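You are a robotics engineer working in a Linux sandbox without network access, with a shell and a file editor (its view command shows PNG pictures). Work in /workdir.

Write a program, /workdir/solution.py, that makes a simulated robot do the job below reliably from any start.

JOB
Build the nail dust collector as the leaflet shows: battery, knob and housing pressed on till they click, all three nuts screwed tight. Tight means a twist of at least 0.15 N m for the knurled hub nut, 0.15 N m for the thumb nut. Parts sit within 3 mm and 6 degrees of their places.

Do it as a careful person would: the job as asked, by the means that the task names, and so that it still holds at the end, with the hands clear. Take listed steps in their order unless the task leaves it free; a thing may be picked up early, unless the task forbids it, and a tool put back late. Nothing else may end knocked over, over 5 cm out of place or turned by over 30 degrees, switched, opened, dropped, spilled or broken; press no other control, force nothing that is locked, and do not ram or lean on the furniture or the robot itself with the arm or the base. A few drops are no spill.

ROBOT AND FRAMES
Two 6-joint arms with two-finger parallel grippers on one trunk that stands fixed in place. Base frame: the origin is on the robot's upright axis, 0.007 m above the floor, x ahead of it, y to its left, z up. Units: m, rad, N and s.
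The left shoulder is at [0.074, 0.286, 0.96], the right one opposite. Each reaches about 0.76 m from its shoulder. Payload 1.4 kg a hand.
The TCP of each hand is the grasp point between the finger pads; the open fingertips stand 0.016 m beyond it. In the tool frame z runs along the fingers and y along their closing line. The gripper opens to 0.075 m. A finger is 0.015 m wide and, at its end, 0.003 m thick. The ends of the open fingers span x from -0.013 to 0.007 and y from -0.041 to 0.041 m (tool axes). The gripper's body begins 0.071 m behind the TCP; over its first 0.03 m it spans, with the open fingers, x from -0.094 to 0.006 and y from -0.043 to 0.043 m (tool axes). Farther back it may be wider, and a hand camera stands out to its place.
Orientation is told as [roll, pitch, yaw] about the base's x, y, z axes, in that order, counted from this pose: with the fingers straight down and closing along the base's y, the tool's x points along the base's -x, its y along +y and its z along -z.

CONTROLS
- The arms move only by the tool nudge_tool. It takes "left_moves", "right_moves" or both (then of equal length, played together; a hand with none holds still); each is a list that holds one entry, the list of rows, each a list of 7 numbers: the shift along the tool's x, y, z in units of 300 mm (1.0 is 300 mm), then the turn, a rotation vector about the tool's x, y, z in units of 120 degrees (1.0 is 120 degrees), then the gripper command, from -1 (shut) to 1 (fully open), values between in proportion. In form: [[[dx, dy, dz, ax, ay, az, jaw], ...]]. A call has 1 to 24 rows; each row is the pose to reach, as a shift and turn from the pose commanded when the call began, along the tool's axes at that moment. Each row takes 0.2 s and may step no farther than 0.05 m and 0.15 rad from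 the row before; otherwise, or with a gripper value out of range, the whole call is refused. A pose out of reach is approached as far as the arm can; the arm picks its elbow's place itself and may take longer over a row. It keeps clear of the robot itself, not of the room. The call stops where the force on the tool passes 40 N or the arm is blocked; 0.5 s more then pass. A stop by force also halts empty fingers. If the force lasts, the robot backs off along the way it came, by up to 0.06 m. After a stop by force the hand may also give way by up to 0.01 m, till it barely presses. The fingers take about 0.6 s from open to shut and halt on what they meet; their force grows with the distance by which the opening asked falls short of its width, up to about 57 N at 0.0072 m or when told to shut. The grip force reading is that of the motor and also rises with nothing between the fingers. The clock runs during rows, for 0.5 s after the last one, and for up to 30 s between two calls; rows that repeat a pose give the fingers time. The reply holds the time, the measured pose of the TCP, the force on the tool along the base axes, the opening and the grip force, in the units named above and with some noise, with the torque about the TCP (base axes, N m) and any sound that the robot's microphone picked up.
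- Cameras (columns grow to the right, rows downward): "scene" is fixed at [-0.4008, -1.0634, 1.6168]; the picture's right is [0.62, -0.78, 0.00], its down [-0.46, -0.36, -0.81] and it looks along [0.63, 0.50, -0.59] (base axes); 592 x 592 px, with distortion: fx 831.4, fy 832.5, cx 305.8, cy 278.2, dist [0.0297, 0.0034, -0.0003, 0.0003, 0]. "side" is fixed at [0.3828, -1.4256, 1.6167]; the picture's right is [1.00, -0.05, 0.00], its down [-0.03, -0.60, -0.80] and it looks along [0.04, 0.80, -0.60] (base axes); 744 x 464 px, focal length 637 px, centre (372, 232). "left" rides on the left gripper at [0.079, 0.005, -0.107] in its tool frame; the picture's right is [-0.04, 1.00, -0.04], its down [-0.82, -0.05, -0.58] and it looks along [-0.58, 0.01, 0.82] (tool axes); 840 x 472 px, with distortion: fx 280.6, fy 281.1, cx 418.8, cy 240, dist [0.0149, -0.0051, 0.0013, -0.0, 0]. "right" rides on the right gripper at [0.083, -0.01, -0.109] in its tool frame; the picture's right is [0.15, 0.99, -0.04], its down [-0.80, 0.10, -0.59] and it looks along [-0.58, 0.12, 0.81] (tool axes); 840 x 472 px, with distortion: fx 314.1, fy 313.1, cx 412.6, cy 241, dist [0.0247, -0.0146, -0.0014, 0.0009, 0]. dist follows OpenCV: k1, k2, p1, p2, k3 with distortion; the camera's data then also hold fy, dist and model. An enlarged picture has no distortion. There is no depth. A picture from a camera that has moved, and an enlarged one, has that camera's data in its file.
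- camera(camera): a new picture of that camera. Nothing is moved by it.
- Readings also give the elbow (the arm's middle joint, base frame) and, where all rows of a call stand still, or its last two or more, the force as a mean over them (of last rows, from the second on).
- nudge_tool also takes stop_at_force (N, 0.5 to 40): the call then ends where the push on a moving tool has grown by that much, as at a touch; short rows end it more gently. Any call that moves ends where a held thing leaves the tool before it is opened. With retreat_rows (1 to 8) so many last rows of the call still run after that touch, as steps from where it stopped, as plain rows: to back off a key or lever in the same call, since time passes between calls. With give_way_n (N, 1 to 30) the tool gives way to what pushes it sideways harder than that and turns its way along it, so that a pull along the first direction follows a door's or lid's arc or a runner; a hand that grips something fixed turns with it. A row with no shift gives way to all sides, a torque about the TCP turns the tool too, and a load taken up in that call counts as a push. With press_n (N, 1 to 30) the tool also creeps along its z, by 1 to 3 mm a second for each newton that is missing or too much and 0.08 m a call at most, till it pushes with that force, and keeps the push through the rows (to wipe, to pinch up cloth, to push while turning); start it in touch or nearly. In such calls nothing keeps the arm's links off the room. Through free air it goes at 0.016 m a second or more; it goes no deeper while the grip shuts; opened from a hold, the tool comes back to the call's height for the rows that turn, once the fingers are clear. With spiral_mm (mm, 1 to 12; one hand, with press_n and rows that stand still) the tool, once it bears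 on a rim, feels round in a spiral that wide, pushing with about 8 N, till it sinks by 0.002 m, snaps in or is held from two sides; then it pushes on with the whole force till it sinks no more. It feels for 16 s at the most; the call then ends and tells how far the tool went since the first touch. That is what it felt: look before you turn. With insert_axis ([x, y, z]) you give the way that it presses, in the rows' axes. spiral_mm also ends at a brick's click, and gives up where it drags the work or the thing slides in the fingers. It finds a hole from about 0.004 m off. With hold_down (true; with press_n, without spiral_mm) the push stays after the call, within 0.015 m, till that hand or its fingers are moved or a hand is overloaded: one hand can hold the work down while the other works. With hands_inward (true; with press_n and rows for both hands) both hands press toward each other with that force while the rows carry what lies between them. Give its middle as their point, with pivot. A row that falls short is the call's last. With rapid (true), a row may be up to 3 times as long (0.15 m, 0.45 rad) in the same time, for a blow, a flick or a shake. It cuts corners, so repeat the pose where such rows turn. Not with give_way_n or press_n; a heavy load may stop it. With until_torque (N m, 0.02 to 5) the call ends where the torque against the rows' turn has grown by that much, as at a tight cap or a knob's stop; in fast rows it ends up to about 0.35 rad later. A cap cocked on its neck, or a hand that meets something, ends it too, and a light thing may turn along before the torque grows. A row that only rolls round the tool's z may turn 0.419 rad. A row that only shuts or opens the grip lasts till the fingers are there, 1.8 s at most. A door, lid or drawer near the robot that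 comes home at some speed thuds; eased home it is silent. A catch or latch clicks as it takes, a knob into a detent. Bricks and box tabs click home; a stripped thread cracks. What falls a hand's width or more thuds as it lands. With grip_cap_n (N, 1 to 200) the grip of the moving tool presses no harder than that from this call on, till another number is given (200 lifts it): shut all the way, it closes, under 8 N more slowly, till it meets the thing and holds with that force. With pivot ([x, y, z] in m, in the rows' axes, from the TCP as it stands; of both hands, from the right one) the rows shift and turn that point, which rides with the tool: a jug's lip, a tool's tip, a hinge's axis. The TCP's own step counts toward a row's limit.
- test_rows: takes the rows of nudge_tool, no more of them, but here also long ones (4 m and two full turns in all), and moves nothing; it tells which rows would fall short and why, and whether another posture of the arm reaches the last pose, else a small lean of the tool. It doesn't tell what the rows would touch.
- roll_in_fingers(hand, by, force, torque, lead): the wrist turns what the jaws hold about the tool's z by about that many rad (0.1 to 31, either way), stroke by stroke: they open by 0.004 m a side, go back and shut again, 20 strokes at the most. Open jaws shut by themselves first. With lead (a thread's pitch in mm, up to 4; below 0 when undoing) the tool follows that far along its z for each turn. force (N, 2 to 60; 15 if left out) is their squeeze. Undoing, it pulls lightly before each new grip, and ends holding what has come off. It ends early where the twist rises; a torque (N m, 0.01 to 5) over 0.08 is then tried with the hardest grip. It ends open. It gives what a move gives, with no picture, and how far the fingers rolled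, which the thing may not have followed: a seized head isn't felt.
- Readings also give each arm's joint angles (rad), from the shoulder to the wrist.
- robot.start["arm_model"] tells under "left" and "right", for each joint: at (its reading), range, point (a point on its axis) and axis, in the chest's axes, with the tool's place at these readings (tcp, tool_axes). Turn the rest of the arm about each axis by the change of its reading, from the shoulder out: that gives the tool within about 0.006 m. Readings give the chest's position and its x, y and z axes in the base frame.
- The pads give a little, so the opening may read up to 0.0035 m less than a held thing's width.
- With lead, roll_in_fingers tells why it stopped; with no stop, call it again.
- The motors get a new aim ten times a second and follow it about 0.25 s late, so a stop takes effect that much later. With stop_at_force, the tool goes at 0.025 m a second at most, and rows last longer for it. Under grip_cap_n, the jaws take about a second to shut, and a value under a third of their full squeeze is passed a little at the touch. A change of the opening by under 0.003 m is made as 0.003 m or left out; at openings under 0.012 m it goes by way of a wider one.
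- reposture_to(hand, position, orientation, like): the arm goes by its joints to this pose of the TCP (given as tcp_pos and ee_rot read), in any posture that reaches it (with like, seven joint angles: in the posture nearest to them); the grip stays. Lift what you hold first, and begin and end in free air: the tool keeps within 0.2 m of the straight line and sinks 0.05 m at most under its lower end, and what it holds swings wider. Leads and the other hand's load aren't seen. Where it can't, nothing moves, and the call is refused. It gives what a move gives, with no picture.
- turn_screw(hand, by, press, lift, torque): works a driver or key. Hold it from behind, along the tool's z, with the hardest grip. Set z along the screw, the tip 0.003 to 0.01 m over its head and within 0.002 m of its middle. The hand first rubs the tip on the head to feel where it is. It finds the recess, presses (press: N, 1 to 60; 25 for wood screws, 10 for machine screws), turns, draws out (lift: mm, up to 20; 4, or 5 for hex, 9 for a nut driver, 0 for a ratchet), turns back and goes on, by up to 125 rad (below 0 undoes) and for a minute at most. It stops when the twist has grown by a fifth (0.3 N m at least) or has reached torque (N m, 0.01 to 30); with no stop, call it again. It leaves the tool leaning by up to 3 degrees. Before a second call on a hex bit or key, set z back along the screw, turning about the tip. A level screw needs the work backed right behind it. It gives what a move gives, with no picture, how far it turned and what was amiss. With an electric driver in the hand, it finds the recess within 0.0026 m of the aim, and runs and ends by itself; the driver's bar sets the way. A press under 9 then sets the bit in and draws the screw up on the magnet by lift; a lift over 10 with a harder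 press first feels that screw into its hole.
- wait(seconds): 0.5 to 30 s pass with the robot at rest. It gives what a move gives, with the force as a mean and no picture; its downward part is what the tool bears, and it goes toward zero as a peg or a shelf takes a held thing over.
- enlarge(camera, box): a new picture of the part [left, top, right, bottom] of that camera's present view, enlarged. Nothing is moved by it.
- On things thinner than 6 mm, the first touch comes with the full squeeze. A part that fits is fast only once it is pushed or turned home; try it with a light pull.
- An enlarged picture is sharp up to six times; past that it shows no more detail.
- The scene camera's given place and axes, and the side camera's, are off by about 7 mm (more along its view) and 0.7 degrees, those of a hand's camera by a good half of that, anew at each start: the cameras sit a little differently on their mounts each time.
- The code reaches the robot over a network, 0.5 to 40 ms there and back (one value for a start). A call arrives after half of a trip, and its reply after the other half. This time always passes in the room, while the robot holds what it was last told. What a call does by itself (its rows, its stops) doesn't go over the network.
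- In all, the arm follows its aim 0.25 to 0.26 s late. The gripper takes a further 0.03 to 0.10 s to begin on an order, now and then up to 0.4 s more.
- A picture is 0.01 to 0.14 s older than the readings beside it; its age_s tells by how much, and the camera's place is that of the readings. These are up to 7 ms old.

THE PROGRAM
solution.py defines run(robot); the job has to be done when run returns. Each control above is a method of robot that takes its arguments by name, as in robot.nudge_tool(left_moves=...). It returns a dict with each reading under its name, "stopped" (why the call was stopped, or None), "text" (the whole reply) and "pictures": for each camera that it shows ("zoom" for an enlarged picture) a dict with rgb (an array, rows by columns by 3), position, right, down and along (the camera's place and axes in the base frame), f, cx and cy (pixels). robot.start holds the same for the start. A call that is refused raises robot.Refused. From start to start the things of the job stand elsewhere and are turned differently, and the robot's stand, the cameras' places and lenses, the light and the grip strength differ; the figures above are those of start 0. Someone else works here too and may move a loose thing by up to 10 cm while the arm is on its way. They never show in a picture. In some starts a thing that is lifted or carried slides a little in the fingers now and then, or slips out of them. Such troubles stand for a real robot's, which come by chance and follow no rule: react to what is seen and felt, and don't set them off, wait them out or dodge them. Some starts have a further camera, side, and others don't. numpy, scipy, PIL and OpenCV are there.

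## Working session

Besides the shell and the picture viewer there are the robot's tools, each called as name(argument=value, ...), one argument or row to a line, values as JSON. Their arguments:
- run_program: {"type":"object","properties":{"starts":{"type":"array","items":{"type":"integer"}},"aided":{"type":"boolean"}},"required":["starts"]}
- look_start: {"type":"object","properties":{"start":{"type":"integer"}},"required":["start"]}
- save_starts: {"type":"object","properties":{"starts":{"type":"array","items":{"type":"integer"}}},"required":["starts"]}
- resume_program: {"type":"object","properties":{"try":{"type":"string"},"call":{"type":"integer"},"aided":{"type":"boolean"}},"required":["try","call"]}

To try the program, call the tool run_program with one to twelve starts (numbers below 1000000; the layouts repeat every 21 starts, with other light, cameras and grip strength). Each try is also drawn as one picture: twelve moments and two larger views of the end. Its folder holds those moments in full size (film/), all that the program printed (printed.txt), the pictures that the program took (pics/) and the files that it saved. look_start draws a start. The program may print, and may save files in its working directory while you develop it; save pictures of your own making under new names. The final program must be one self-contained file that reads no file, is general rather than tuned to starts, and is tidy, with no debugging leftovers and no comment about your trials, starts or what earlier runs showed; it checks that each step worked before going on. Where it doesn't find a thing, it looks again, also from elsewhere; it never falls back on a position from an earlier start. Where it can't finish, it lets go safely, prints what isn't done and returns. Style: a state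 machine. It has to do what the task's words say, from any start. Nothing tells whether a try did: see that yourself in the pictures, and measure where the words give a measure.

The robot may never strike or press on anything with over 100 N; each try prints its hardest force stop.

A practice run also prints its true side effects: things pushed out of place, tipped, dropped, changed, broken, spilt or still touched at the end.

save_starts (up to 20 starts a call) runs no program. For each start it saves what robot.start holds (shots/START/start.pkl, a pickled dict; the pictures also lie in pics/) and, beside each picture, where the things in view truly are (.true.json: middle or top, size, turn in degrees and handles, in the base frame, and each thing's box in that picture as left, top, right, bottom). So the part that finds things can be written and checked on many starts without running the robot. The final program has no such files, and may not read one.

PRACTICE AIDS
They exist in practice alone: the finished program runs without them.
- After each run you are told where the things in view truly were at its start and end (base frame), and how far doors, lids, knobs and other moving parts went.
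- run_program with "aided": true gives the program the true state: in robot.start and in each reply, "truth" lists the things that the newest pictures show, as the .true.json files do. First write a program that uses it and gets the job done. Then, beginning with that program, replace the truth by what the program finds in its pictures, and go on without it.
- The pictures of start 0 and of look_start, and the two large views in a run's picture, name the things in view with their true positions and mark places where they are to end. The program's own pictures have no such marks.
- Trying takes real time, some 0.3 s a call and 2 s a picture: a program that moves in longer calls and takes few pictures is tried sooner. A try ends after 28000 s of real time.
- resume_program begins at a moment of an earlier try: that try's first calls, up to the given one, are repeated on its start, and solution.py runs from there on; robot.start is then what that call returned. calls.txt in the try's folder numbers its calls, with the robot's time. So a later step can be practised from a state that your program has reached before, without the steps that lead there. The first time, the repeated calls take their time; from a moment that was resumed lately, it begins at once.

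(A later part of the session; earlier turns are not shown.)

```bash
cd /workdir && cat src/70_hands.py src/80_job.py
```

```text
# ---------------------------------------------------------------- what the hands can do

# Where a hand looks over the table from: swing inwards (degrees), reach and height (m), and tilt (degrees).
PARKED = {"right": (-30, 0.18, 0.08, 15), "left": (8, 0.18, 0.08, 15)}
LOOKOUTS = [{"right": (10, 0.26, 0.1, 15), "left": (45, 0.3, 0.1, 15)},
            {"right": (-10, 0.22, 0.06, 0), "left": (40, 0.26, 0.06, 0)},
            {"right": (-25, 0.28, 0.1, 15), "left": (15, 0.28, 0.1, 15)},
            {"left": PARKED["left"], "right": (40, 0.3, 0.06, 0)},
            {"left": PARKED["left"], "right": (15, 0.44, 0.06, 10)},
            PARKED]


class Hands:
    TOUCH, FIRM, TIGHT = 6.0, 31.0, 0.25
    SOFT_SQUEEZE = 2.0 * MM

    def __init__(self, world, scout, planner):
        self.world, self.scout, self.planner = world, scout, planner

    def travel(self, arm, T, opening=None):
        aims = arm.aims_for(self.planner.path(arm, T, opening or arm.width))
        arm.move(aims + aims[-1:] * 2, opening)

    def stand(self, arm, stance):
        swing, reach, height, tilt = stance
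        swing *= arm.sign * DEG
        T = pose(arm.base + rot_z(swing) @ (reach, 0, height), hand_axes(swing, tilt * DEG))
        if not arm.load and norm(gap(T, arm.T)[:3]) > 0.03:
            self.travel(arm, T, FULL_OPENING)

    def spread_out(self, stances):
        for side, stance in stances.items():
            self.stand(getattr(self.world, side), stance)

    def make_way(self, arm):
        self.spread_out({side: stance for side, stance in PARKED.items() if side != arm.side})

    def circle(self, arm, thing):
        """Looks at a thing from three sides, which tells much about the arm and the size of the kit."""
        self.make_way(arm)
        ahead, reach = heading(thing.middle - arm.base), min(0.42, distance_from(arm, thing.middle) - 0.08)
        for height, turn in ((0.16, -0.7), (0.11, 0.7), (0.12, 0.0)):
            place = arm.base + rot_z(ahead) @ (reach, 0, thing.middle[2] + height - arm.base[2])
            self.travel(arm, pose(place, hand_axes(ahead + turn, 0.3)))
            self.world.find_fingers(arm)
            self.world.look(arm.camera, thing)

    def watch(self, arm, thing, landmarks=()):
        """Sees where a thing and at least one of the landmarks are."""
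        world, camera = self.world, arm.camera
        if landmarks:
            world.chassis.loosen(spread((0.3, 0.3, 0), (0, 0, 0.15)))
        for doubt, margin in ((1, 0.04 if landmarks else 0.02), (3, 0.07)):
            view = world.snap(camera, thing.corners(), margin)
            adrift = bool(landmarks) and not any([world.sight(camera, view, mark) for mark in landmarks])
            seen = world.sight_load(arm, view, doubt) if arm.load is thing else world.sight(camera, view, thing)
            if seen and not adrift and (arm.load is not thing or self.pinched(arm)):
                return
            arm.doubt(2)
            if not seen and arm.load is not thing:
                thing.loosen(spread(5, 6))
            if adrift:
                world.chassis.loosen(spread((15, 15, 0), (0, 0, 6)))
        world.lose(world.chassis if adrift else thing)

    @staticmethod
    def pinched(arm):
        thing = arm.load
        return thing.shape.distance(apply(inv(thing.local), [PINCH, *(TIPS + PINCH)]) / thing.scale).min() < 1 * MM

    def inspect(self, arm, thing, afresh):
        """Sees how a loose thing lies."""
        thing.loosen(spread((3, 3, 1), (0.5, 0.5, 2)))
        if afresh and thing.kind.small or not self.world.look(arm.camera, thing):
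            if not self.scout.examine(arm.camera, thing, thing.middle, 0.015 + 0.4 * thing.shape.extent, 0.35):
                self.scout.mistaken.append((thing.kind, thing.middle))
                self.world.lose(thing)

    @staticmethod
    def depth(thing, hand):
        """How far the fingertips are below a thing's top."""
        return max(0.0, thing.corners()[:, 2].max() - apply(hand, TIPS + PINCH)[:, 2].min())

    def hover(self, move, height):
        return raised(move.hand, self.depth(move.thing, move.hand) + height)

    def grasp(self, move):
        """Takes a thing from just above it, lifts it and sees how it sits between the fingers."""
        arm, thing, planned = move.arm, move.thing, move.thing.middle

        def hand(above=0.0):
            return shifted(move.hand, thing.middle - planned + UP * above)

        arm.go(hand(3 * MM))
        for _ in range(3):
            self.watch(arm, thing)
            miss = norm(gap(hand(), arm.T)[:2])
            arm.go(hand())
            if miss < 2.5 * MM:
                break
        if thing.kind is DAMPER:
            arm.set_gap(move.width - self.SOFT_SQUEEZE)
        else:
            arm.jaws(0.0)
        if arm.width < 0.4 * MM or abs(arm.width - move.width) > 6 * MM:
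            raise Setback(f"the fingers missed the {thing.name}")
        thing.local = inv(thing.parent.T) @ shifted(move.source, thing.middle - planned)
        thing.attach(arm)
        arm.load = thing
        thing.loosen(spread((0.5, 4, 0.3), (4, 1, 4)), PINCH)
        thing.pin(inv(move.hand) @ move.source, spread((1e3, 0.5, 1e3), (1.5, 1e3, 1.5)))
        arm.rise(0.06 if thing.kind is CHASSIS else 0.03)
        thing.loosen(spread(0.3, (0.3, 2, 0.3)), PINCH)
        if not self.world.look(arm.camera, thing):
            self.watch(arm, thing)

    def carry(self, arm, T):
        self.travel(arm, T @ inv(arm.load.local))

    @staticmethod
    def check_turn(thing, goal):
        if norm(gap(goal, thing.T)[3:]) > 9 * DEG:
            raise Setback(f"the {thing.name} has turned between the fingers")

    def touch_down(self, arm, goal):
        self.watch(arm, arm.load)
        self.check_turn(arm.load, goal)
        arm.go(raised(goal, 3 * MM) @ inv(arm.load.local))
        if arm.load.kind is DAMPER:
            return arm.go(raised(goal, -2.5 * MM) @ inv(arm.load.local))
        touch = max(self.TOUCH - 1, min(arm.force[2], self.TOUCH) + 3)
        for _ in range(20):
            if arm.force[2] > touch:
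                return
            arm.rise(-3 * MM)
        raise Setback(f"nothing bears the {arm.load.name}")

    def align(self, arm, seat, edge, aside):
        """Brings the held thing over its seat, just clear of an edge at this height."""
        thing, above = arm.load, edge + 2.5 * MM
        for slack in np.linspace(0.9, 1.8, 8) * MM * (2 if seat.fixing == RAM else 1):
            if arm.force[2] > self.TOUCH:
                arm.relax(3 * MM)
                above += 2 * MM
            self.watch(arm, thing, seat.landmarks)
            goal = shifted(seat.nearest(thing.T, above), aside)
            self.check_turn(thing, goal)
            miss = gap(goal, thing.T)
            if norm(miss[:2]) < slack and abs(miss[2]) < 2 * MM and norm(miss[3:]) * max(0.05, thing.shape.extent) < slack:
                return
            far = norm(miss[:2]) + norm(miss[3:]) * thing.shape.extent > 8 * MM
            arm.go(raised(goal, 8 * MM * far) @ inv(thing.local), 1.0 if norm(miss[:3]) > 3 * MM else 0.7)
        raise Setback(f"the {thing.name} could not be lined up")

    def sink(self, arm, seat, step, steer, aside=0.0):
        """Moves the held thing down into its seat by a step, and somewhat towards its middle."""
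        thing, most = arm.load, spread(1.5, 1.5)
        goal = shifted(seat.nearest(thing.T, seat.misfit(thing)[1]), aside)
        hand = nudged(thing.T, np.clip(gap(goal, thing.T) * steer, -most, most)) @ inv(thing.local)
        arm.go(raised(hand, -step), pace=0.003)
        self.watch(arm, thing, seat.landmarks)

    def lower(self, arm, seat):
        """Slides the held thing into its seat as far as it goes easily. Where it catches, it is lifted and tried a little aside."""
        thing, touches, touching, aside, soft = arm.load, 0, False, 0.0, seat.kind is DAMPER
        rim, bottom = (seat.mouth - 3.5 * MM, seat.mouth - 7 * MM) if soft else (seat.mouth - 2.3 * MM, 1 * MM)
        enough = rim if soft or seat.fixing in (CLICK, THREAD) else seat.proud
        self.align(arm, seat, seat.mouth, aside)
        for _ in range(36):
            above, grip = seat.misfit(thing)[1], thing.seen_from(arm.camera)
            touches += touching
            if above < bottom or touches > 8 or touching and above < enough:
                break
            if touching:
                aside = rot_z(touches * 2.4)[:, 0] * min(touches - 1, 4) * (0.35 if above > rim else 0.2) * MM
                arm.rise(max(0.0, arm.reading[2, 3] - arm.aim[2, 3]) + 2 * MM)
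                self.align(arm, seat, min(above, seat.mouth), aside)
            else:
                careful = seat.fixing != RAM and (above > rim or seat.fixing or soft)
                self.sink(arm, seat, min(3 * MM if careful else 6 * MM, above - bottom + 1.2 * MM), 0.6, aside)
            slid = np.any(np.abs(gap(thing.seen_from(arm.camera), grip)) > spread(0.8, 3))
            touching = arm.force[2] > (0.6 if soft else 1) * self.TOUCH or slid
        if seat.misfit(thing)[1] > enough:
            raise Setback(f"the {thing.name} did not go into its seat")

    def press(self, arm, seat):
        for _ in range(18):
            if arm.clicked or arm.force[2] > self.FIRM:
                break
            self.sink(arm, seat, 2.5 * MM, np.repeat([0.0, 0.6 * (seat.fixing == CLICK)], 3))
        arm.relax()
        if not arm.clicked:
            raise Setback(f"no click was heard under the {arm.load.name}")

    def let_go(self, arm, bearer):
        thing = arm.load
        if arm.force[2] > 4:
            arm.relax()
        arm.jaws(arm.width + RELEASE_GAP + 1 * MM)
        thing.attach(bearer)
        arm.load = None
        thing.loosen(spread((2, 2, 4), 3))
        arm.rise(self.depth(thing, arm.T) + 0.012, 0.008)
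        arm.move([arm.aim])

    def twist(self, arm, seat, holds):
        """Gives a nut one stroke. Tells how far the hand turned, and whether the twist stopped it."""
        nut, opening = seat.thing, arm.opening
        for _ in range(4):
            nut.loosen(spread((0, 0, 0.7), 0))
            self.watch(arm, nut, seat.landmarks)
            hands = seat.pose(seat.misfit(nut)[1]) @ holds
            miss = norm(gap(hands[0], arm.T)[:2])
            arm.go(hands[0])
            if miss < 2 * MM:
                break
        aims = arm.aims_for(inverse(arm.base, hands))
        arm.jaws(0.0)
        if abs(arm.width - nut.kind.grips[0][1] * nut.scale) > 4 * MM:
            raise Setback(f"the fingers missed the {nut.name}")
        stopped = arm.play([raised(aim, -1.5 * MM) for aim in aims[1:]], until_torque=self.TIGHT)
        arm.jaws(opening)
        if stopped:
            arm.aim = arm.reading
        reached = int(np.argmin([norm(gap(aim, arm.reading)[3:]) for aim in aims]))
        arm.move([raised(aim, 2 * MM) for aim in aims[reached::-1] + aims[:1]])
        self.world.chassis.loosen(spread((1, 1, 0), (0, 0, 3 if stopped else 0.5)))
        return reached * norm(gap(holds[0], holds[1])[3:]), bool(stopped)


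# ---------------------------------------------------------------- the job as a state machine

State = enum.Enum("State", "SURVEY SEARCH CHOOSE APPROACH GRASP CARRY SET_DOWN INSERT PRESS RELEASE CHECK SCREW RECOVER FINISH END")


class Job:
    """Each state is the method of that name. It gives the next state, or raises a Setback."""
    MOST_SETBACKS, MOST_MOVES = 9, 18

    def __init__(self, robot):
        self.world = world = World(robot)
        self.scout, self.planner = Scout(world), Planner(world)
        self.hands = Hands(world, self.scout, self.planner)
        self.seats = leaflet_steps(*(world.all(kind)[0] for kind in (CHASSIS, MOTOR, IMPELLER, HOUSING, GRILLE)))
        self.arm, self.errand, self.move, self.trouble = world.right, None, NO_MOVE, None
        self.berth, self.berthed, self.fumbles, self.picked = None, False, 0, NO_MOVE
        self.setbacks, self.moves = collections.Counter(), collections.Counter()

    def run(self):
        state = State.SURVEY
        while state is not State.END:
            try:
                state = getattr(self, state.name.lower())()
            except Exception as trouble:
                print(f"{state.name}: {trouble}")
                self.trouble = trouble
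                self.setbacks[self.seat] += 1
                patient = self.setbacks[self.seat] < self.MOST_SETBACKS
                state = State.END if state is State.FINISH else State.RECOVER if patient else State.FINISH
        undone = [f"{seat.kind.name} {seat.fixing or 'put in place'}" for seat in self.seats if not seat.done]
        print("Not done: " + "; ".join(undone) + "." if undone else "The dust collector is built.")

    @property
    def seat(self):
        return next((seat for seat in self.seats if not seat.done), None)

    @property
    def missing(self):
        return [thing for thing in self.world.things if not thing.known and thing.kind is not LEAFLET]

    def scan(self):
        return self.scout.scan([arm.camera for arm in self.world.arms] + self.world.fixed)

    def look_about(self):
        for stances in LOOKOUTS:
            if self.missing:
                self.hands.spread_out(stances)
                self.scan()

    def survey(self):
        """Finds the parts and the boards."""
        world, hands = self.world, self.hands
        hands.spread_out(PARKED)
        for arm in world.arms:
            world.find_fingers(arm)
        self.scan()
        if not world.chassis.known:
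            self.look_about()
        if not world.chassis.known:
            raise Setback("the chassis was not found")
        hands.circle(self.planner.fitter(), world.chassis)
        self.look_about()
        hands.spread_out(PARKED)
        self.scout.map_table(self.scan())
        for thing in [world.chassis, *world.loose()]:
            world.rest(thing)
        return State.CHOOSE

    def search(self):
        """Finds again what was moved or dropped."""
        self.scan()
        self.look_about()
        if self.missing:
            self.scout.mistaken.clear()
        return State.CHOOSE

    def choose(self):
        """Decides what is to be moved next."""
        world, planner, seat = self.world, self.planner, self.seat
        if seat is None or self.moves[seat] > self.MOST_MOVES:
            return State.FINISH
        if not world.chassis.known:
            raise Setback("the chassis was not found")
        if seat.thing:
            return State.SCREW
        if not self.berthed and self.berth is None:
            self.berth = planner.berth()
            self.berthed = self.berth is None
        for self.errand in self.errands():
            self.move = self.errand()
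            if self.move.arm:
                self.moves[seat] += 1
                return State.CARRY if self.move.arm.load else State.APPROACH
        raise Setback(f"no {seat.kind.name} is in sight and in reach")

    def errands(self):
        """Planners of the moves that would help now, the most urgent first."""
        world, planner, seat, held = self.world, self.planner, self.seat, self.arm.load

        def aside(thing):
            own = next(other for other in self.seats if other.kind is thing.kind and not other.done)
            return lambda: planner.relay(thing, own)

        def berthing():
            return planner.direct(world.chassis, self.berth[None])

        if held is world.chassis:
            yield berthing
        elif held:
            due = held.kind is seat.kind and self.berthed and self.fumbles < 2
            yield (lambda: planner.bring(held, seat)) if due else aside(held)
        if held:
            yield lambda: self.picked
        if not self.berthed:
            planner.reserved = [world.chassis.body(self.berth)]
            for thing in filter(planner.remote, world.all(seat.kind)):
                yield aside(thing)
                yield from map(aside, planner.hindering(thing, seat))
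            yield from [aside(thing) for thing in planner.in_the_way(CHASSIS)] or [berthing]
            self.berthed = True
        planner.reserved = [world.all(HOUSING)[0].body(raised(other.pose(), 0.015)) for other in self.seats
                            if other.kind is HOUSING and not other.done]
        if seat.kind is HOUSING and self.moves[seat] < 4:
            yield from map(aside, planner.in_the_way(HOUSING))
        wanted = sorted((thing for thing in world.loose() if thing.kind is seat.kind),
                        key=lambda thing: norm(thing.middle - seat.pose()[:3, 3]))
        for thing in wanted:
            yield functools.partial(planner.bring, thing, seat)
        for thing in wanted:
            yield from map(aside, planner.hindering(thing, seat))

    def replan(self):
        self.move = self.errand()
        if not self.move.arm:
            raise Setback("no way to go on with this part")

    def approach(self):
        """Comes down over the part in stages, and plans the grip anew from each closer look."""
        thing = self.move.thing
        for stage in range(5):
            self.arm, hover = self.move.arm, self.hands.hover(self.move, 0.02 if stage else 0.06)
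            miss = gap(hover, self.arm.T)
            if stage > 1 and norm(miss[:2]) < 5 * MM and norm(miss[3:]) < 8 * DEG:
                return State.GRASP
            self.hands.make_way(self.arm)
            self.hands.travel(self.arm, hover, min(FULL_OPENING, self.move.width + PICK_GAP))
            if stage < 4:
                self.hands.inspect(self.arm, thing, afresh=stage == 0)
                if thing.kind is self.seat.kind and self.seat.fixing in (None, THREAD) and self.seat.holds(thing):
                    return State.CHECK
                self.replan()
        return State.GRASP

    def grasp(self):
        self.fumbles, self.picked = 0, self.move._replace(goal=raised(self.move.source, 3 * MM), seat=None)
        self.hands.grasp(self.move)
        self.replan()
        return State.CARRY

    def carry(self):
        seat = self.move.seat
        self.hands.carry(self.arm, raised(self.move.goal, seat.mouth + 0.018 if seat else 0.018))
        return State.INSERT if seat else State.SET_DOWN

    def set_down(self):
        thing = self.arm.load
        self.hands.touch_down(self.arm, self.move.goal)
        self.hands.let_go(self.arm, self.world.table)
        self.berthed |= thing is self.world.chassis
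        self.hands.inspect(self.arm, thing, afresh=lean(thing.T) > 8 * DEG)
        self.world.rest(thing)
        return State.CHOOSE

    def insert(self):
        self.arm.clicked = False
        self.hands.lower(self.arm, self.seat)
        return State.PRESS if self.seat.fixing in (CLICK, RAM) else State.RELEASE

    def press(self):
        seat = self.seat
        self.hands.press(self.arm, seat)
        seat.done = seat.fixing == RAM
        return State.CHOOSE if seat.done else State.RELEASE

    def release(self):
        """Lets go of a part in its seat, and sees where it has come to rest."""
        seat, thing = self.seat, self.arm.load
        self.hands.let_go(self.arm, seat.host)
        if thing.kind is DAMPER:
            thing.put(seat.host, seat.nearest(thing.T), spread((1, 1, 4), 2))
        self.hands.watch(self.arm, thing, seat.landmarks)
        return State.CHECK

    def check(self):
        seat, thing = self.seat, self.move.thing
        if not seat.holds(thing):
            raise Setback(f"the {thing.name} does not sit in its place")
        thing.attach(seat.host)
        thing.pin(inv(seat.host.T) @ seat.nearest(thing.T), spread((0.3, 0.3, 1e3 if seat.fixing == THREAD else 1), 0.4))
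        thing.seat, seat.thing, seat.done = seat, thing, seat.fixing != THREAD
        if thing.kind is HOUSING and self.arm.clicked:
            self.seat.done = True
        return State.CHOOSE

    def screw(self):
        """Turns the nut stroke by stroke, till it is down and a new grip cannot turn it further."""
        seat, nut = self.seat, self.seat.thing
        self.arm, holds = self.planner.stroke(seat)
        self.hands.make_way(self.arm)
        self.hands.travel(self.arm, seat.pose(seat.mouth + 0.015) @ holds[0], nut.kind.grips[0][1] + 0.012)
        turns, stops = 0.0, 0
        while turns < 16 and stops < 6:
            angle, stopped = self.hands.twist(self.arm, seat, holds)
            turns, stops = turns + angle / (2 * math.pi), (stops + 1) * stopped
            if stops > 1 and angle < 40 * DEG and seat.misfit(nut)[1] < 2 * MM:
                seat.done = True
                self.arm.rise(0.03)
                return State.CHOOSE
        raise Setback(f"the {nut.name} does not come tight")

    def recover(self):
        """Gets the hand clear, and notes whether it still holds its part."""
        arm = self.arm
        reply = self.world.robot.wait(seconds=0.5)
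        for each in self.world.arms:
            each.read(reply)
        if arm.load:
            self.fumbles += 1
            unseen = arm.load.kind is DAMPER and not arm.load.known
            arm.load.known = not (unseen or arm.width < 0.4 * MM or "left the tool" in str(self.trouble))
            if not arm.load.known:
                arm.load.attach(self.world.table)
                arm.load = None
        arm.relax()
        if not arm.load:
            arm.jaws(max(arm.opening, arm.width + RELEASE_GAP))
        height = min(arm.T[2, 3] + (0.035 if arm.load else 0.07), self.world.table.T[2, 3] + 0.2)
        arm.move(arm.aims_for([lifted(arm, arm.true_q, height)]), pace=0.008)
        arm.aim = arm.reading
        return State.SURVEY if not self.world.boards else State.SEARCH if self.missing else State.CHOOSE

    def finish(self):
        """Puts back what is still held, and takes the hands away."""
        if self.arm.load:
            self.move = self.picked
            self.arm.rise(0.03)
            self.carry()
            self.hands.touch_down(self.arm, self.move.goal)
            self.hands.let_go(self.arm, self.world.table)
        self.arm.jaws(self.arm.width + RELEASE_GAP)
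        self.hands.spread_out(PARKED)
        return State.END


def run(robot):
    Job(robot).run()
```

```bash
cd /workdir && cat src/45_motion.py src/50_kit.py src/55_world.py
```

```text
# ---------------------------------------------------------------- moving an arm

class Setback(Exception):
    """A step did not go as planned."""


class Arm(Posed):
    """An arm's readings and commands. T is where its tool is believed to be in truth."""
    OFFSET = np.array([20, 20, 20, 25, 25, 50]) * 1e-3
    SLACK = np.array([2.5, 1.2, 1.5, 4, 4, 6]) * 1e-3
    SAG = np.array([3, 4, 12]) * 1e-3
    SLACK_TRAVEL = np.array([0.01, 0.1, 0.1, 0.05, 0.02, 0.02])

    def __init__(self, robot, belief, side):
        self.robot, self.belief, self.side = robot, belief, side
        self.sign = 1 if side == "right" else -1
        chest, model = np.array(robot.start["chest position"]), robot.start["arm_model"][side]
        self.base = chest + (0.06, -0.3 * self.sign, 0.0)
        self.faults = np.zeros(15)
        self.states = belief.enlist(self, np.concatenate([self.OFFSET, self.SLACK, self.SAG]))
        self.q, self.force, self.opening, self.load, self.clicked = None, np.zeros(3), FULL_OPENING, None, False
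        self.read(robot.start)
        U, _, V = np.linalg.svd(np.array(model["tool_axes"]).T)
        self.note(pose(chest + model["tcp"], U @ V))
        self.aim = self.reading
        self.camera = Camera(belief, side, robot.start["pictures"][side], self)

    def read(self, reply):
        roll, pitch, yaw = reply[self.side + "_ee_rot"]
        self.note(pose(reply[self.side + "_tcp_pos"], rot_z(yaw) @ rot_y(pitch) @ rot_x(roll) @ rot_y(math.pi)))
        self.width = reply[self.side + "_gripper_width"]
        self.clicked |= any(sound in str(reply.get("heard")) for sound in ("snap", "click"))
        before, self.force = self.force, np.array(reply[self.side + "_contact_force"])
        self.doubt(max(0.0, norm(self.force - before) - 3) / 4)

    def doubt(self, times):
        """The joints may have given way by so many times their slack."""
        slack = self.states[6:12]
        self.belief.P[slack, slack] += (times * self.SLACK) ** 2

    def note(self, reading):
        """Takes a new reading of the tool's pose. What was known of the joints' slack fades as they move."""
        q = inverse(self.base, reading)
        if self.q is not None:
            moved = np.abs(q - self.q)
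            kept = np.exp(-(moved + 0.1 * moved.max()) / self.SLACK_TRAVEL)
            slack, P = self.states[6:12], self.belief.P
            self.faults[6:12] *= kept
            P[slack] *= kept[:, None]
            P[:, slack] *= kept
            P[slack, slack] += (1 - kept ** 2) * self.SLACK ** 2
        self.reading, self.q = reading, q
        self.effect = self.fault_effect(q)
        self.correct(0.0)

    def fault_effect(self, q):
        """How offsets, slack and sag under the arm's own weight add to the joint angles."""
        _, points, axes = forward(self.base, q)
        middles = [(points[1] + points[2]) / 2, (points[2] + points[3]) / 2, points[4] + 0.04 * axes[5]]
        weights = [-14.4 * UP, -9.6 * UP, -14.4 * UP]
        effect = np.hstack([np.eye(6), np.eye(6), np.zeros((6, 3))])
        for i in range(3):
            effect[i + 1, 12 + i] = np.cross(middles[i:] - points[i + 1], weights[i:]).sum(0) @ axes[1]
        return effect

    def correct(self, change):
        self.faults += change
        self.true_q = self.q + self.effect @ self.faults
        self.T = forward(self.base, self.true_q)[0]

    def jacobian(self):
        T, points, axes = forward(self.base, self.true_q)
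        J = np.zeros((6, Belief.SIZE))
        J[:, self.states] = np.vstack([np.cross(axes, T[:3, 3] - points).T, axes.T]) @ self.effect
        return J

    def within_reach(self, T):
        q = inverse(self.base, T)
        return T if leeway(q) > 0 else forward(self.base, np.clip(q, JOINT_LOW, JOINT_HIGH))[0]

    def aims_for(self, postures):
        """The commands that lead the arm, which is now in free air, through these true joint angles."""
        lag = inverse(self.base, self.aim) - self.q
        return [forward(self.base, q + lag - self.fault_effect(q) @ self.faults)[0] for q in postures]

    def play(self, aims, opening=None, pace=0.045, **options):
        """Commands these poses one after the other, by pace (m) a row. Tells why it was stopped, if it was."""
        self.opening = self.opening if opening is None else min(opening, FULL_OPENING)
        aims = dense([self.aim] + [self.within_reach(aim) for aim in aims], pace)
        for first in range(0, len(aims), 18):
            steps = [inv(self.aim) @ aim for aim in aims[first:first + 18]]
            rows = [[*(S[:3, 3] / 0.3), *(rot_log(S[:3, :3]) / (120 * DEG)), 2 * self.opening / FULL_OPENING - 1]
                    for S in steps]
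            reply = self.robot.nudge_tool(**{self.side + "_moves": [np.array(rows).tolist()]}, **options)
            self.read(reply)
            self.aim = self.reading if reply["stopped"] else aims[first + len(steps) - 1]
            if reply["stopped"]:
                return reply["stopped"]
        return None

    def move(self, aims, opening=None, pace=0.045):
        stopped = self.play(aims, opening, pace)
        if stopped:
            raise Setback(f"the {self.side} arm was stopped: {stopped}")

    def rise(self, dz, pace=0.015):
        self.move([raised(self.aim, dz)], pace=pace)

    def relax(self, dz=0.0):
        """Ends whatever push the tool gives, and rises by so much."""
        self.move([raised(self.reading, dz)] * 2, pace=0.006)

    def go(self, T, gain=1.0, pace=0.01):
        """Moves the tool straight towards a true pose, and lets it come to rest."""
        self.move([nudged(self.aim, gap(T, self.T) * gain)] * 3, pace=pace)

    def jaws(self, opening):
        if self.play([self.aim] * (3 if opening else 1), opening):
            self.play([self.aim] * 2, opening)

    def set_gap(self, opening):
        """Closes the fingers to just this opening. They may overshoot, and then need time or a new run-up."""
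        for attempt in range(4):
            if attempt:
                self.jaws(opening + (6 + attempt) * MM)
            settled = any(not self.play([self.aim] * 12, opening) for _ in range(4))
            if settled and -0.3 * MM < self.width - opening < 0.9 * MM:
                return


def dense(poses, pace=0.045):
    """The poses after the first, with as many between them as the rows' limits need."""
    rows = []
    for A, B in zip(poses, poses[1:]):
        d = gap(B, A)
        count = int(max(norm(d[:3]) / pace, norm(d[3:]) / 0.145)) + 1
        rows += [nudged(A, d * (k + 1) / count) for k in range(count)]
    return rows


# ---------------------------------------------------------------- the parts, how they are held and where they go

ROUND = 24
CLICK, RAM, THREAD = "pressed on till it clicks", "used crosswise to press the housing home", "screwed tight"


class Kind:
    """turns: how often it looks the same in a full turn. grips: (point in mm, width in mm, yaws in degrees)."""

    def __init__(self, name, shape, colour, turns, grips, count=1, flips=False):
        self.name, self.shape, self.colour, self.turns, self.count = name, shape, colour, turns, count
        self.grips = [(np.array(point) * MM, width * MM, yaw * DEG) for point, width, yaws in grips for yaw in yaws]
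        self.flip = pose(2 * shape.middle, rot_x(math.pi)) if flips else None
        self.small = shape.extent < 0.04
        self.least_score = 0.5 if self.small else 0.4

    def attitudes(self):
        """The ways in which it may lie about."""
        step = (30 if self.turns == ROUND else 10 if self.small else 6) * DEG
        if not self.grips:
            return [rot_z(yaw * DEG) for yaw in range(-120, -59, 3)]
        ways = [(np.eye(3), self.turns)]
        if self.turns == ROUND:
            ways += [(rot_y(90 * DEG), 1 if self.flip is None else 2), (rot_y(35 * DEG), 1)]
        elif self.small:
            ways += [(rot_y(90 * DEG), 1), (rot_x(90 * DEG), 1)]
        return [rot_z(yaw) @ R for R, turns in ways for yaw in np.arange(0, 2 * math.pi / turns - 1e-6, step)]


CHASSIS = Kind("chassis", chassis_shape(), GREY, 1, [((68, y, 22), 54, (90, 270)) for y in (-40, 0, 40)])
KNOB = Kind("knob", knob_shape(), PINK, ROUND, [((0, 0, 9.5), 22, [0])])
BATTERY = Kind("battery", battery_shape(), GREEN, 2, [((0, 0, 29), 46, [0]), ((0, 0, 29), 34, [90])])
DAMPER = Kind("damper", ring_shape(7, 11, BLUE), BLUE, ROUND, [((0, 0, 8.5), 14, [0])], 4, True)
MOTOR = Kind("motor", motor_shape(), BLACK, 4, [((0, 0, 12.5), 34, range(0, 90, 15))])
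IMPELLER = Kind("impeller", impeller_shape(), GREEN, 6, [((0, 0, 17.5), 32, range(0, 60, 15))])
HUB_NUT = Kind("hub nut", ring_shape(10.8, 12, BRASS), BRASS, ROUND, [((0, 0, 9.5), 22, [0])], 1, True)
HOUSING = Kind("housing", housing_shape(), GREY, 2, [((58, y, 50), 8, (90, 270)) for y in (0, -25, 25)]
               + [((x, 58, 50), 8, (0, 180)) for x in (-30, 30)])
FILTER = Kind("filter", filter_shape(), BLACK, 2, [((35, 0, 18), 3, (90, 270)), ((35, 0, 18), 32, (0, 180))])
GRILLE = Kind("grille", grille_shape(), PINK, 2, [((0, 0, 12.5), 12, [90]), ((0, 0, 12.5), 60, [0])])
THUMB_NUT = Kind("thumb nut", ring_shape(11.3, 13, BLACK), BLACK, ROUND, [((0, 0, 9.5), 23, [0])], 2, True)
LEAFLET = Kind("leaflet", leaflet_shape(), PAPER, 1, [])
KIT = [IMPELLER, GRILLE, FILTER, MOTOR, CHASSIS, LEAFLET, HOUSING, BATTERY, KNOB, HUB_NUT, DAMPER, THUMB_NUT]


def turned(T, count):
    return np.array([T @ pose(R=rot_z(2 * math.pi * k / count)) for k in range(count)])


class Thing(Frame):
    def __init__(self, belief, kind):
        super().__init__(belief, None, np.eye(4), np.zeros(6))
        self.kind, self.name, self.shape = kind, kind.name, kind.shape
        self.known, self.seat, self.score, self.scaled = False, None, 1.0, kind is not LEAFLET

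    @property
    def scale(self):
        return self.belief.scale if self.scaled else 1.0

    @property
    def middle(self):
        return apply(self.T, self.shape.middle * self.scale)

    @property
    def toppled(self):
        return self.kind.small and lean(self.T) > 45 * DEG

    @property
    def upper_side(self):
        """Which side is up while it is toppled, as a turn about its own axis."""
        yaw = heading(self.T[2])
        return rot_z(yaw if self.kind.turns == ROUND else yaw - wrap(yaw, math.pi / 2))

    def corners(self, T=None):
        return apply(self.T if T is None else T, self.shape.corners * self.scale)

    def body(self, T=None):
        return self.shape, self.scale, self.T if T is None else T


class Board(Frame):
    THICKNESS = 8 * MM
    known = True

    def __init__(self, belief, side):
        super().__init__(belief, None, np.eye(4), np.zeros(6))
        self.half, self.shape = side / 2, Shape(15)
        self.shape.box(span(self.half / MM), span(self.half / MM), (0, self.THICKNESS / MM), SLATE)
        self.shape.done()

    def lay(self, table, landmark, local):
        """Puts it on the table, as well known as the landmark beside it."""
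        self.put(landmark, table.T @ local, spread((2, 2, 30), (10, 10, 1)))
        self.attach(table)
        self.pin(local, spread((1e4, 1e4, 0.1), (0.02, 0.02, 1e3)))

    def body(self):
        return self.shape, 1.0, self.T


class Seat:
    """Where a part goes on its host (mm), how far it slides in (mm), and how it is made fast."""

    def __init__(self, kind, landmarks, place, depth, fixing=None, turns=None, yaw=0.0):
        self.kind, self.landmarks, self.host, self.fixing = kind, landmarks, landmarks[0], fixing
        self.place, self.depth, self.turns, self.yaw = np.array(place) * MM, depth * MM, turns or kind.turns, yaw
        self.thing, self.done = None, False

    def pose(self, above=0.0):
        return self.host.T @ pose(self.place * self.host.scale + UP * above, rot_z(self.yaw))

    @property
    def mouth(self):
        return self.depth * self.host.scale

    def nearest(self, T, above=0.0):
        """The pose over this seat that is the least turned from T."""
        own = self.pose(above)
        yaw = heading((inv(own) @ T)[:3, 0])
        return own @ pose(R=rot_z(yaw if self.turns == ROUND else yaw - wrap(yaw, 2 * math.pi / self.turns)))

    def misfit(self, thing):
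        """How far a thing is beside and above this seat, and how far it is turned from it."""
        d = inv(self.nearest(thing.T)) @ thing.T
        return norm(d[:2, 3]), d[2, 3], norm(rot_log(d[:3, :3]))

    @property
    def proud(self):
        """How high a thing may seem to rest here: a nut on its thread, the housing on its clips."""
        return self.mouth - 1.5 * MM if self.fixing == THREAD else 6 * MM if self.kind is HOUSING else 4 * MM

    def holds(self, thing):
        beside, above, turn = self.misfit(thing)
        return beside < 4 * MM and turn < 8 * DEG and above + 0.5 * turn * thing.shape.extent < self.proud


def leaflet_steps(chassis, motor, impeller, housing, grille):
    """The housing clicks only under a push on its middle, so the grille serves as a bar across its rim."""
    posts = [(FAN_X + x, y, PLATE_TOP) for x in span(POST) for y in span(POST)]
    return [Seat(KNOB, [chassis], (*KNOB_SHAFT, 34), 10, CLICK),
            Seat(BATTERY, [chassis], (*BAY, BAY_FLOOR), POD_TOP - BAY_FLOOR, CLICK),
            *[Seat(DAMPER, [chassis], post, 22) for post in posts],
            Seat(MOTOR, [chassis], (FAN_X, 0, 23), 11),
            Seat(IMPELLER, [motor, chassis], (0, 0, 18), 29, turns=ROUND),
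            Seat(HUB_NUT, [motor, impeller, chassis], (0, 0, 36), 11, THREAD),
            Seat(HOUSING, [chassis], (FAN_X, 0, PLATE_TOP), 10),
            Seat(GRILLE, [housing, chassis], (0, 0, 72), 18, RAM, yaw=90 * DEG),
            Seat(FILTER, [housing, chassis], (0, 0, 62), 10),
            Seat(GRILLE, [housing, chassis], (0, 0, 72), 18),
            *[Seat(THUMB_NUT, [housing, grille, chassis], (0, y, 76), 14, THREAD) for y in span(STUD_Y)]]


# ---------------------------------------------------------------- the robot and the table

class World:
    FIT_ERROR, SQUASHED_FIT_ERROR = spread((0.12, 0.12, 0.5), 0.25), spread((0.15, 0.15, 15), 2)

    def __init__(self, robot):
        self.robot, self.belief = robot, Belief()
        self.left, self.right = self.arms = [Arm(robot, self.belief, side) for side in ("left", "right")]
        self.fixed = [Camera(self.belief, name, robot.start["pictures"][name])
                      for name in ("scene", "side") if name in robot.start["pictures"]]
        self.table = Frame(self.belief, None, pose((0, 0, self.right.base[2] - 0.22)), spread((0, 0, 15), 0))
        self.things = [Thing(self.belief, kind) for kind in KIT for _ in range(kind.count)]
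        self.chassis, self.boards = self.all(CHASSIS)[0], []

    def all(self, kind):
        return [thing for thing in self.things if thing.kind is kind]

    def loose(self):
        """The parts that lie about."""
        return [thing for thing in self.things if thing.known and not thing.seat and thing.kind not in (CHASSIS, LEAFLET)]

    def bodies(self, but=()):
        """What is known to stand on the table."""
        things = [thing for thing in self.things if (self.chassis if thing.seat else thing).known]
        return [thing.body() for thing in things + self.boards if thing not in but]

    def lose(self, thing):
        """Gives a thing up for lost. The chassis will be sought with all that is built on it."""
        thing.known = bool(thing.seat)
        if thing is self.chassis:
            whole = Shape(0)
            for part in [thing] + [part for part in self.things if part.seat]:
                T = part.seen_from(thing)
                whole.add(part.kind.shape, pose(T[:3, 3] / (thing.scale * MM), T[:3, :3]))
            thing.shape = whole.done()
        raise Setback(f"the {thing.name} is not where it was expected")

    def cast(self, eye, points, but=()):
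        """Where rays from the eye first meet a known thing on their way to the points."""
        share = np.ones(len(points))
        for shape, scale, T in self.bodies(but):
            share = np.minimum(share, shape.hits(apply(inv(T), eye) / scale, apply(inv(T), points) / scale).min(0))
        return eye + (points - eye) * share[:, None]

    def ground(self, points, but=()):
        """The heights of what lies under the points."""
        points = points * (1, 1, 0) + UP * self.table.T[2, 3]
        return self.cast(points.mean(0) + 20 * UP, points, but)[:, 2]

    def rest(self, thing):
        """Takes it that a thing lies on what is under it."""
        if thing.kind.flip is not None and thing.T[2, 2] < 0:
            thing.local = thing.local @ pose(thing.kind.flip[:3, 3] * thing.scale, thing.kind.flip[:3, :3])
        thing.attach(self.table)
        T, corners = thing.local, thing.corners()
        around = np.vstack([thing.middle, corners + unit((corners - thing.middle) * (1, 1, 0)) * 8 * MM])
        under = self.ground(around, [thing]) if self.boards else self.table.T[2, 3] + np.array([0, Board.THICKNESS])
        uneven = np.ptp(under) / MM
        level = pose(T[:3, 3] + UP * (np.median(under) - corners[:, 2].min()), rot_exp(np.cross(T[:3, 2], UP)) @ T[:3, :3])
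        sway = 1e3 if lean(T) > 12 * DEG else 0.3 + uneven / 4
        thing.pin(level, spread((1e4, 1e4, 1 + 0.6 * uneven), (sway, sway, 1e3)))

    def occluders(self, camera, but=()):
        hands = [(hand_shape(round(arm.width / MM), arm.camera is not camera), 1.0, arm.T) for arm in self.arms]
        back = inv(camera.T)
        return [(shape, scale, back @ T) for shape, scale, T in self.bodies(but) + hands]

    def snap(self, camera, points, margin):
        """An enlarged picture of the points with a margin (m) round them, or None if they are out of view."""
        points, whole = apply(inv(camera.T), points), camera.whole
        points = points[points[:, 2] > 0.03]
        if not len(points):
            return None
        uv, pad = whole.project(points), whole.f * margin / points[:, 2:]
        low, high = np.maximum((uv - pad).min(0), 0), np.minimum((uv + pad).max(0), whole.size)
        if np.any(high - low < 4):
            return None
        half = whole.size * min(1.0, max(np.max((high - low) / whole.size), 1 / 6)) / 2
        middle = np.clip((low + high) / 2, half, whole.size - half)
        return self.picture(camera, [*(middle - half), *(middle + half)])

    def picture(self, camera, box=None):
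        box = np.rint(box or [0, 0, *camera.whole.size]).astype(int).tolist()
        picture = self.robot.enlarge(camera=camera.name, box=box)["pictures"]["zoom"]
        if camera.parent:
            camera.parent.note(camera_pose(picture) @ inv(camera.given))
        return View(picture)

    def expect(self, camera, frame):
        """A frame's believed pose in a camera's frame, how that hangs on the state, and its covariance."""
        expected, H = frame.seen_from(camera), frame.jacobian_from(camera)
        if frame.scaled:
            H[:3, self.belief.states[0]] -= expected[:3, 3]
        return expected, H, H @ self.belief.P @ H.T + np.diag(spread(0.5, 0.4) ** 2)

    def accept(self, camera, frame, fit):
        _, H, _ = self.expect(camera, frame)
        before, ray = self.belief.scale, unit(fit.T[:3, 3])
        axes = twice(rot_exp(np.cross(UP, ray)))
        squashed = any(arm.load is frame and frame.kind is DAMPER for arm in self.arms)
        error = (self.SQUASHED_FIT_ERROR if squashed else self.FIT_ERROR) * np.repeat([max(1.0, norm(fit.T[:3, 3]) / 0.2), 1.0], 3)
        soften = np.linalg.inv(np.eye(6) + fit.information @ axes @ np.diag(error ** 2) @ axes.T)

        def residual():
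            size = self.belief.scale / before if frame.scaled else 1.0
            return gap(pose(fit.T[:3, 3] * size, fit.T[:3, :3]), frame.seen_from(camera))

        self.belief.update(H, soften @ fit.information, residual, soften @ fit.pull)

    @staticmethod
    def match(view, shape, scale, expected, covariance, others):
        """The best fit of a shape near where it is expected."""
        middle = apply(expected, shape.middle * scale)
        L, across = lever(middle - expected[:3, 3]), np.eye(3) - np.outer(unit(middle), unit(middle))
        radius = 3 * math.sqrt(np.linalg.eigvalsh(across @ (L @ covariance @ L.T)[:3, :3] @ across)[-1])
        fits = [Fit(view, shape, scale, expected, expected, covariance, others,
                    min(30.0, max(8.0, min(radius, 3 * MM) * view.f / middle[2])))]
        if fits[0].score < 0.8 or radius > 4 * MM:
            telling = np.eye(3) - np.outer(expected[:3, 2], expected[:3, 2]) * (shape.extent < 0.02)
            variances, axes = np.linalg.eigh(telling @ covariance[3:, 3:] @ telling)
            step = max(4 * DEG, 2.5 * MM / shape.extent)
            count = min(4, int(2.5 * math.sqrt(variances[-1]) / step + 0.5))
            poses = [pose(middle, rot_exp(axes[:, -1] * k * step)) @ shifted(expected, -middle) for k in range(-count, count + 1)]
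            fits += [Fit(view, shape, scale, start, expected, covariance, others, reach)
                     for _, start, reach in search(view, shape, scale, poses, radius + 3 * MM, others, 2)]
        for fit in fits:
            d = gap(fit.T, expected)
            fit.surprise = d @ np.linalg.solve(covariance, d)
        return max(fits, key=lambda fit: fit.score - 0.002 * fit.surprise)

    def sight(self, camera, view, thing, least=0.0):
        """Learns from a view where a thing is, if it shows it there with at least this score."""
        expected, _, covariance = self.expect(camera, thing)
        if not view or apply(expected, thing.shape.middle)[2] < 0.03:
            return False
        fit = self.match(view, thing.shape, thing.scale, expected, covariance, self.occluders(camera, [thing]))
        thing.fit = fit
        if fit.score < max(least, thing.kind.least_score) or (fit.share < 0.12 and fit.count < 60) or fit.surprise > 60:
            return False
        self.accept(camera, thing, fit)
        thing.score = fit.score
        return True

    def sight_load(self, arm, view, slip):
        """Sees that the held thing is there. Its pose is changed only if it plainly has slid between the fingers."""
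        thing, camera, certain = arm.load, arm.camera, self.belief.P.copy()
        if not view:
            return False
        T = thing.seen_from(camera)
        still = Fit(view, thing.shape, thing.scale, T, T, np.diag(spread(0.03, 0.03) ** 2), self.occluders(camera, [thing]), 4)
        thing.still = still
        if still.score > 0.9 * thing.score:
            return True
        thing.loosen(slip * spread((2, 0.15, 2), (0.4, 7, 0.4)), PINCH)
        if self.sight(camera, view, thing, still.score + 0.1):
            return True
        self.belief.P = certain
        return still.score > 0.6 * thing.score

    def look(self, camera, thing):
        return self.sight(camera, self.snap(camera, thing.corners(), 0.02), thing)

    def find_fingers(self, arm):
        """Learns how a hand's camera sits from where it sees the fingers."""
        shape = hand_shape(round(arm.width / MM, 1), body=False, fine=True)
        view = self.snap(arm.camera, apply(arm.T, shape.corners[shape.corners[:, 2] > -0.02]), 0.02)
        expected, _, covariance = self.expect(arm.camera, arm)
        fit = self.match(view, shape, 1.0, expected, covariance, [])
        arm.fit = fit
        if fit.score > 0.5:
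            self.accept(arm.camera, arm, fit)
        return fit.score > 0.5
```

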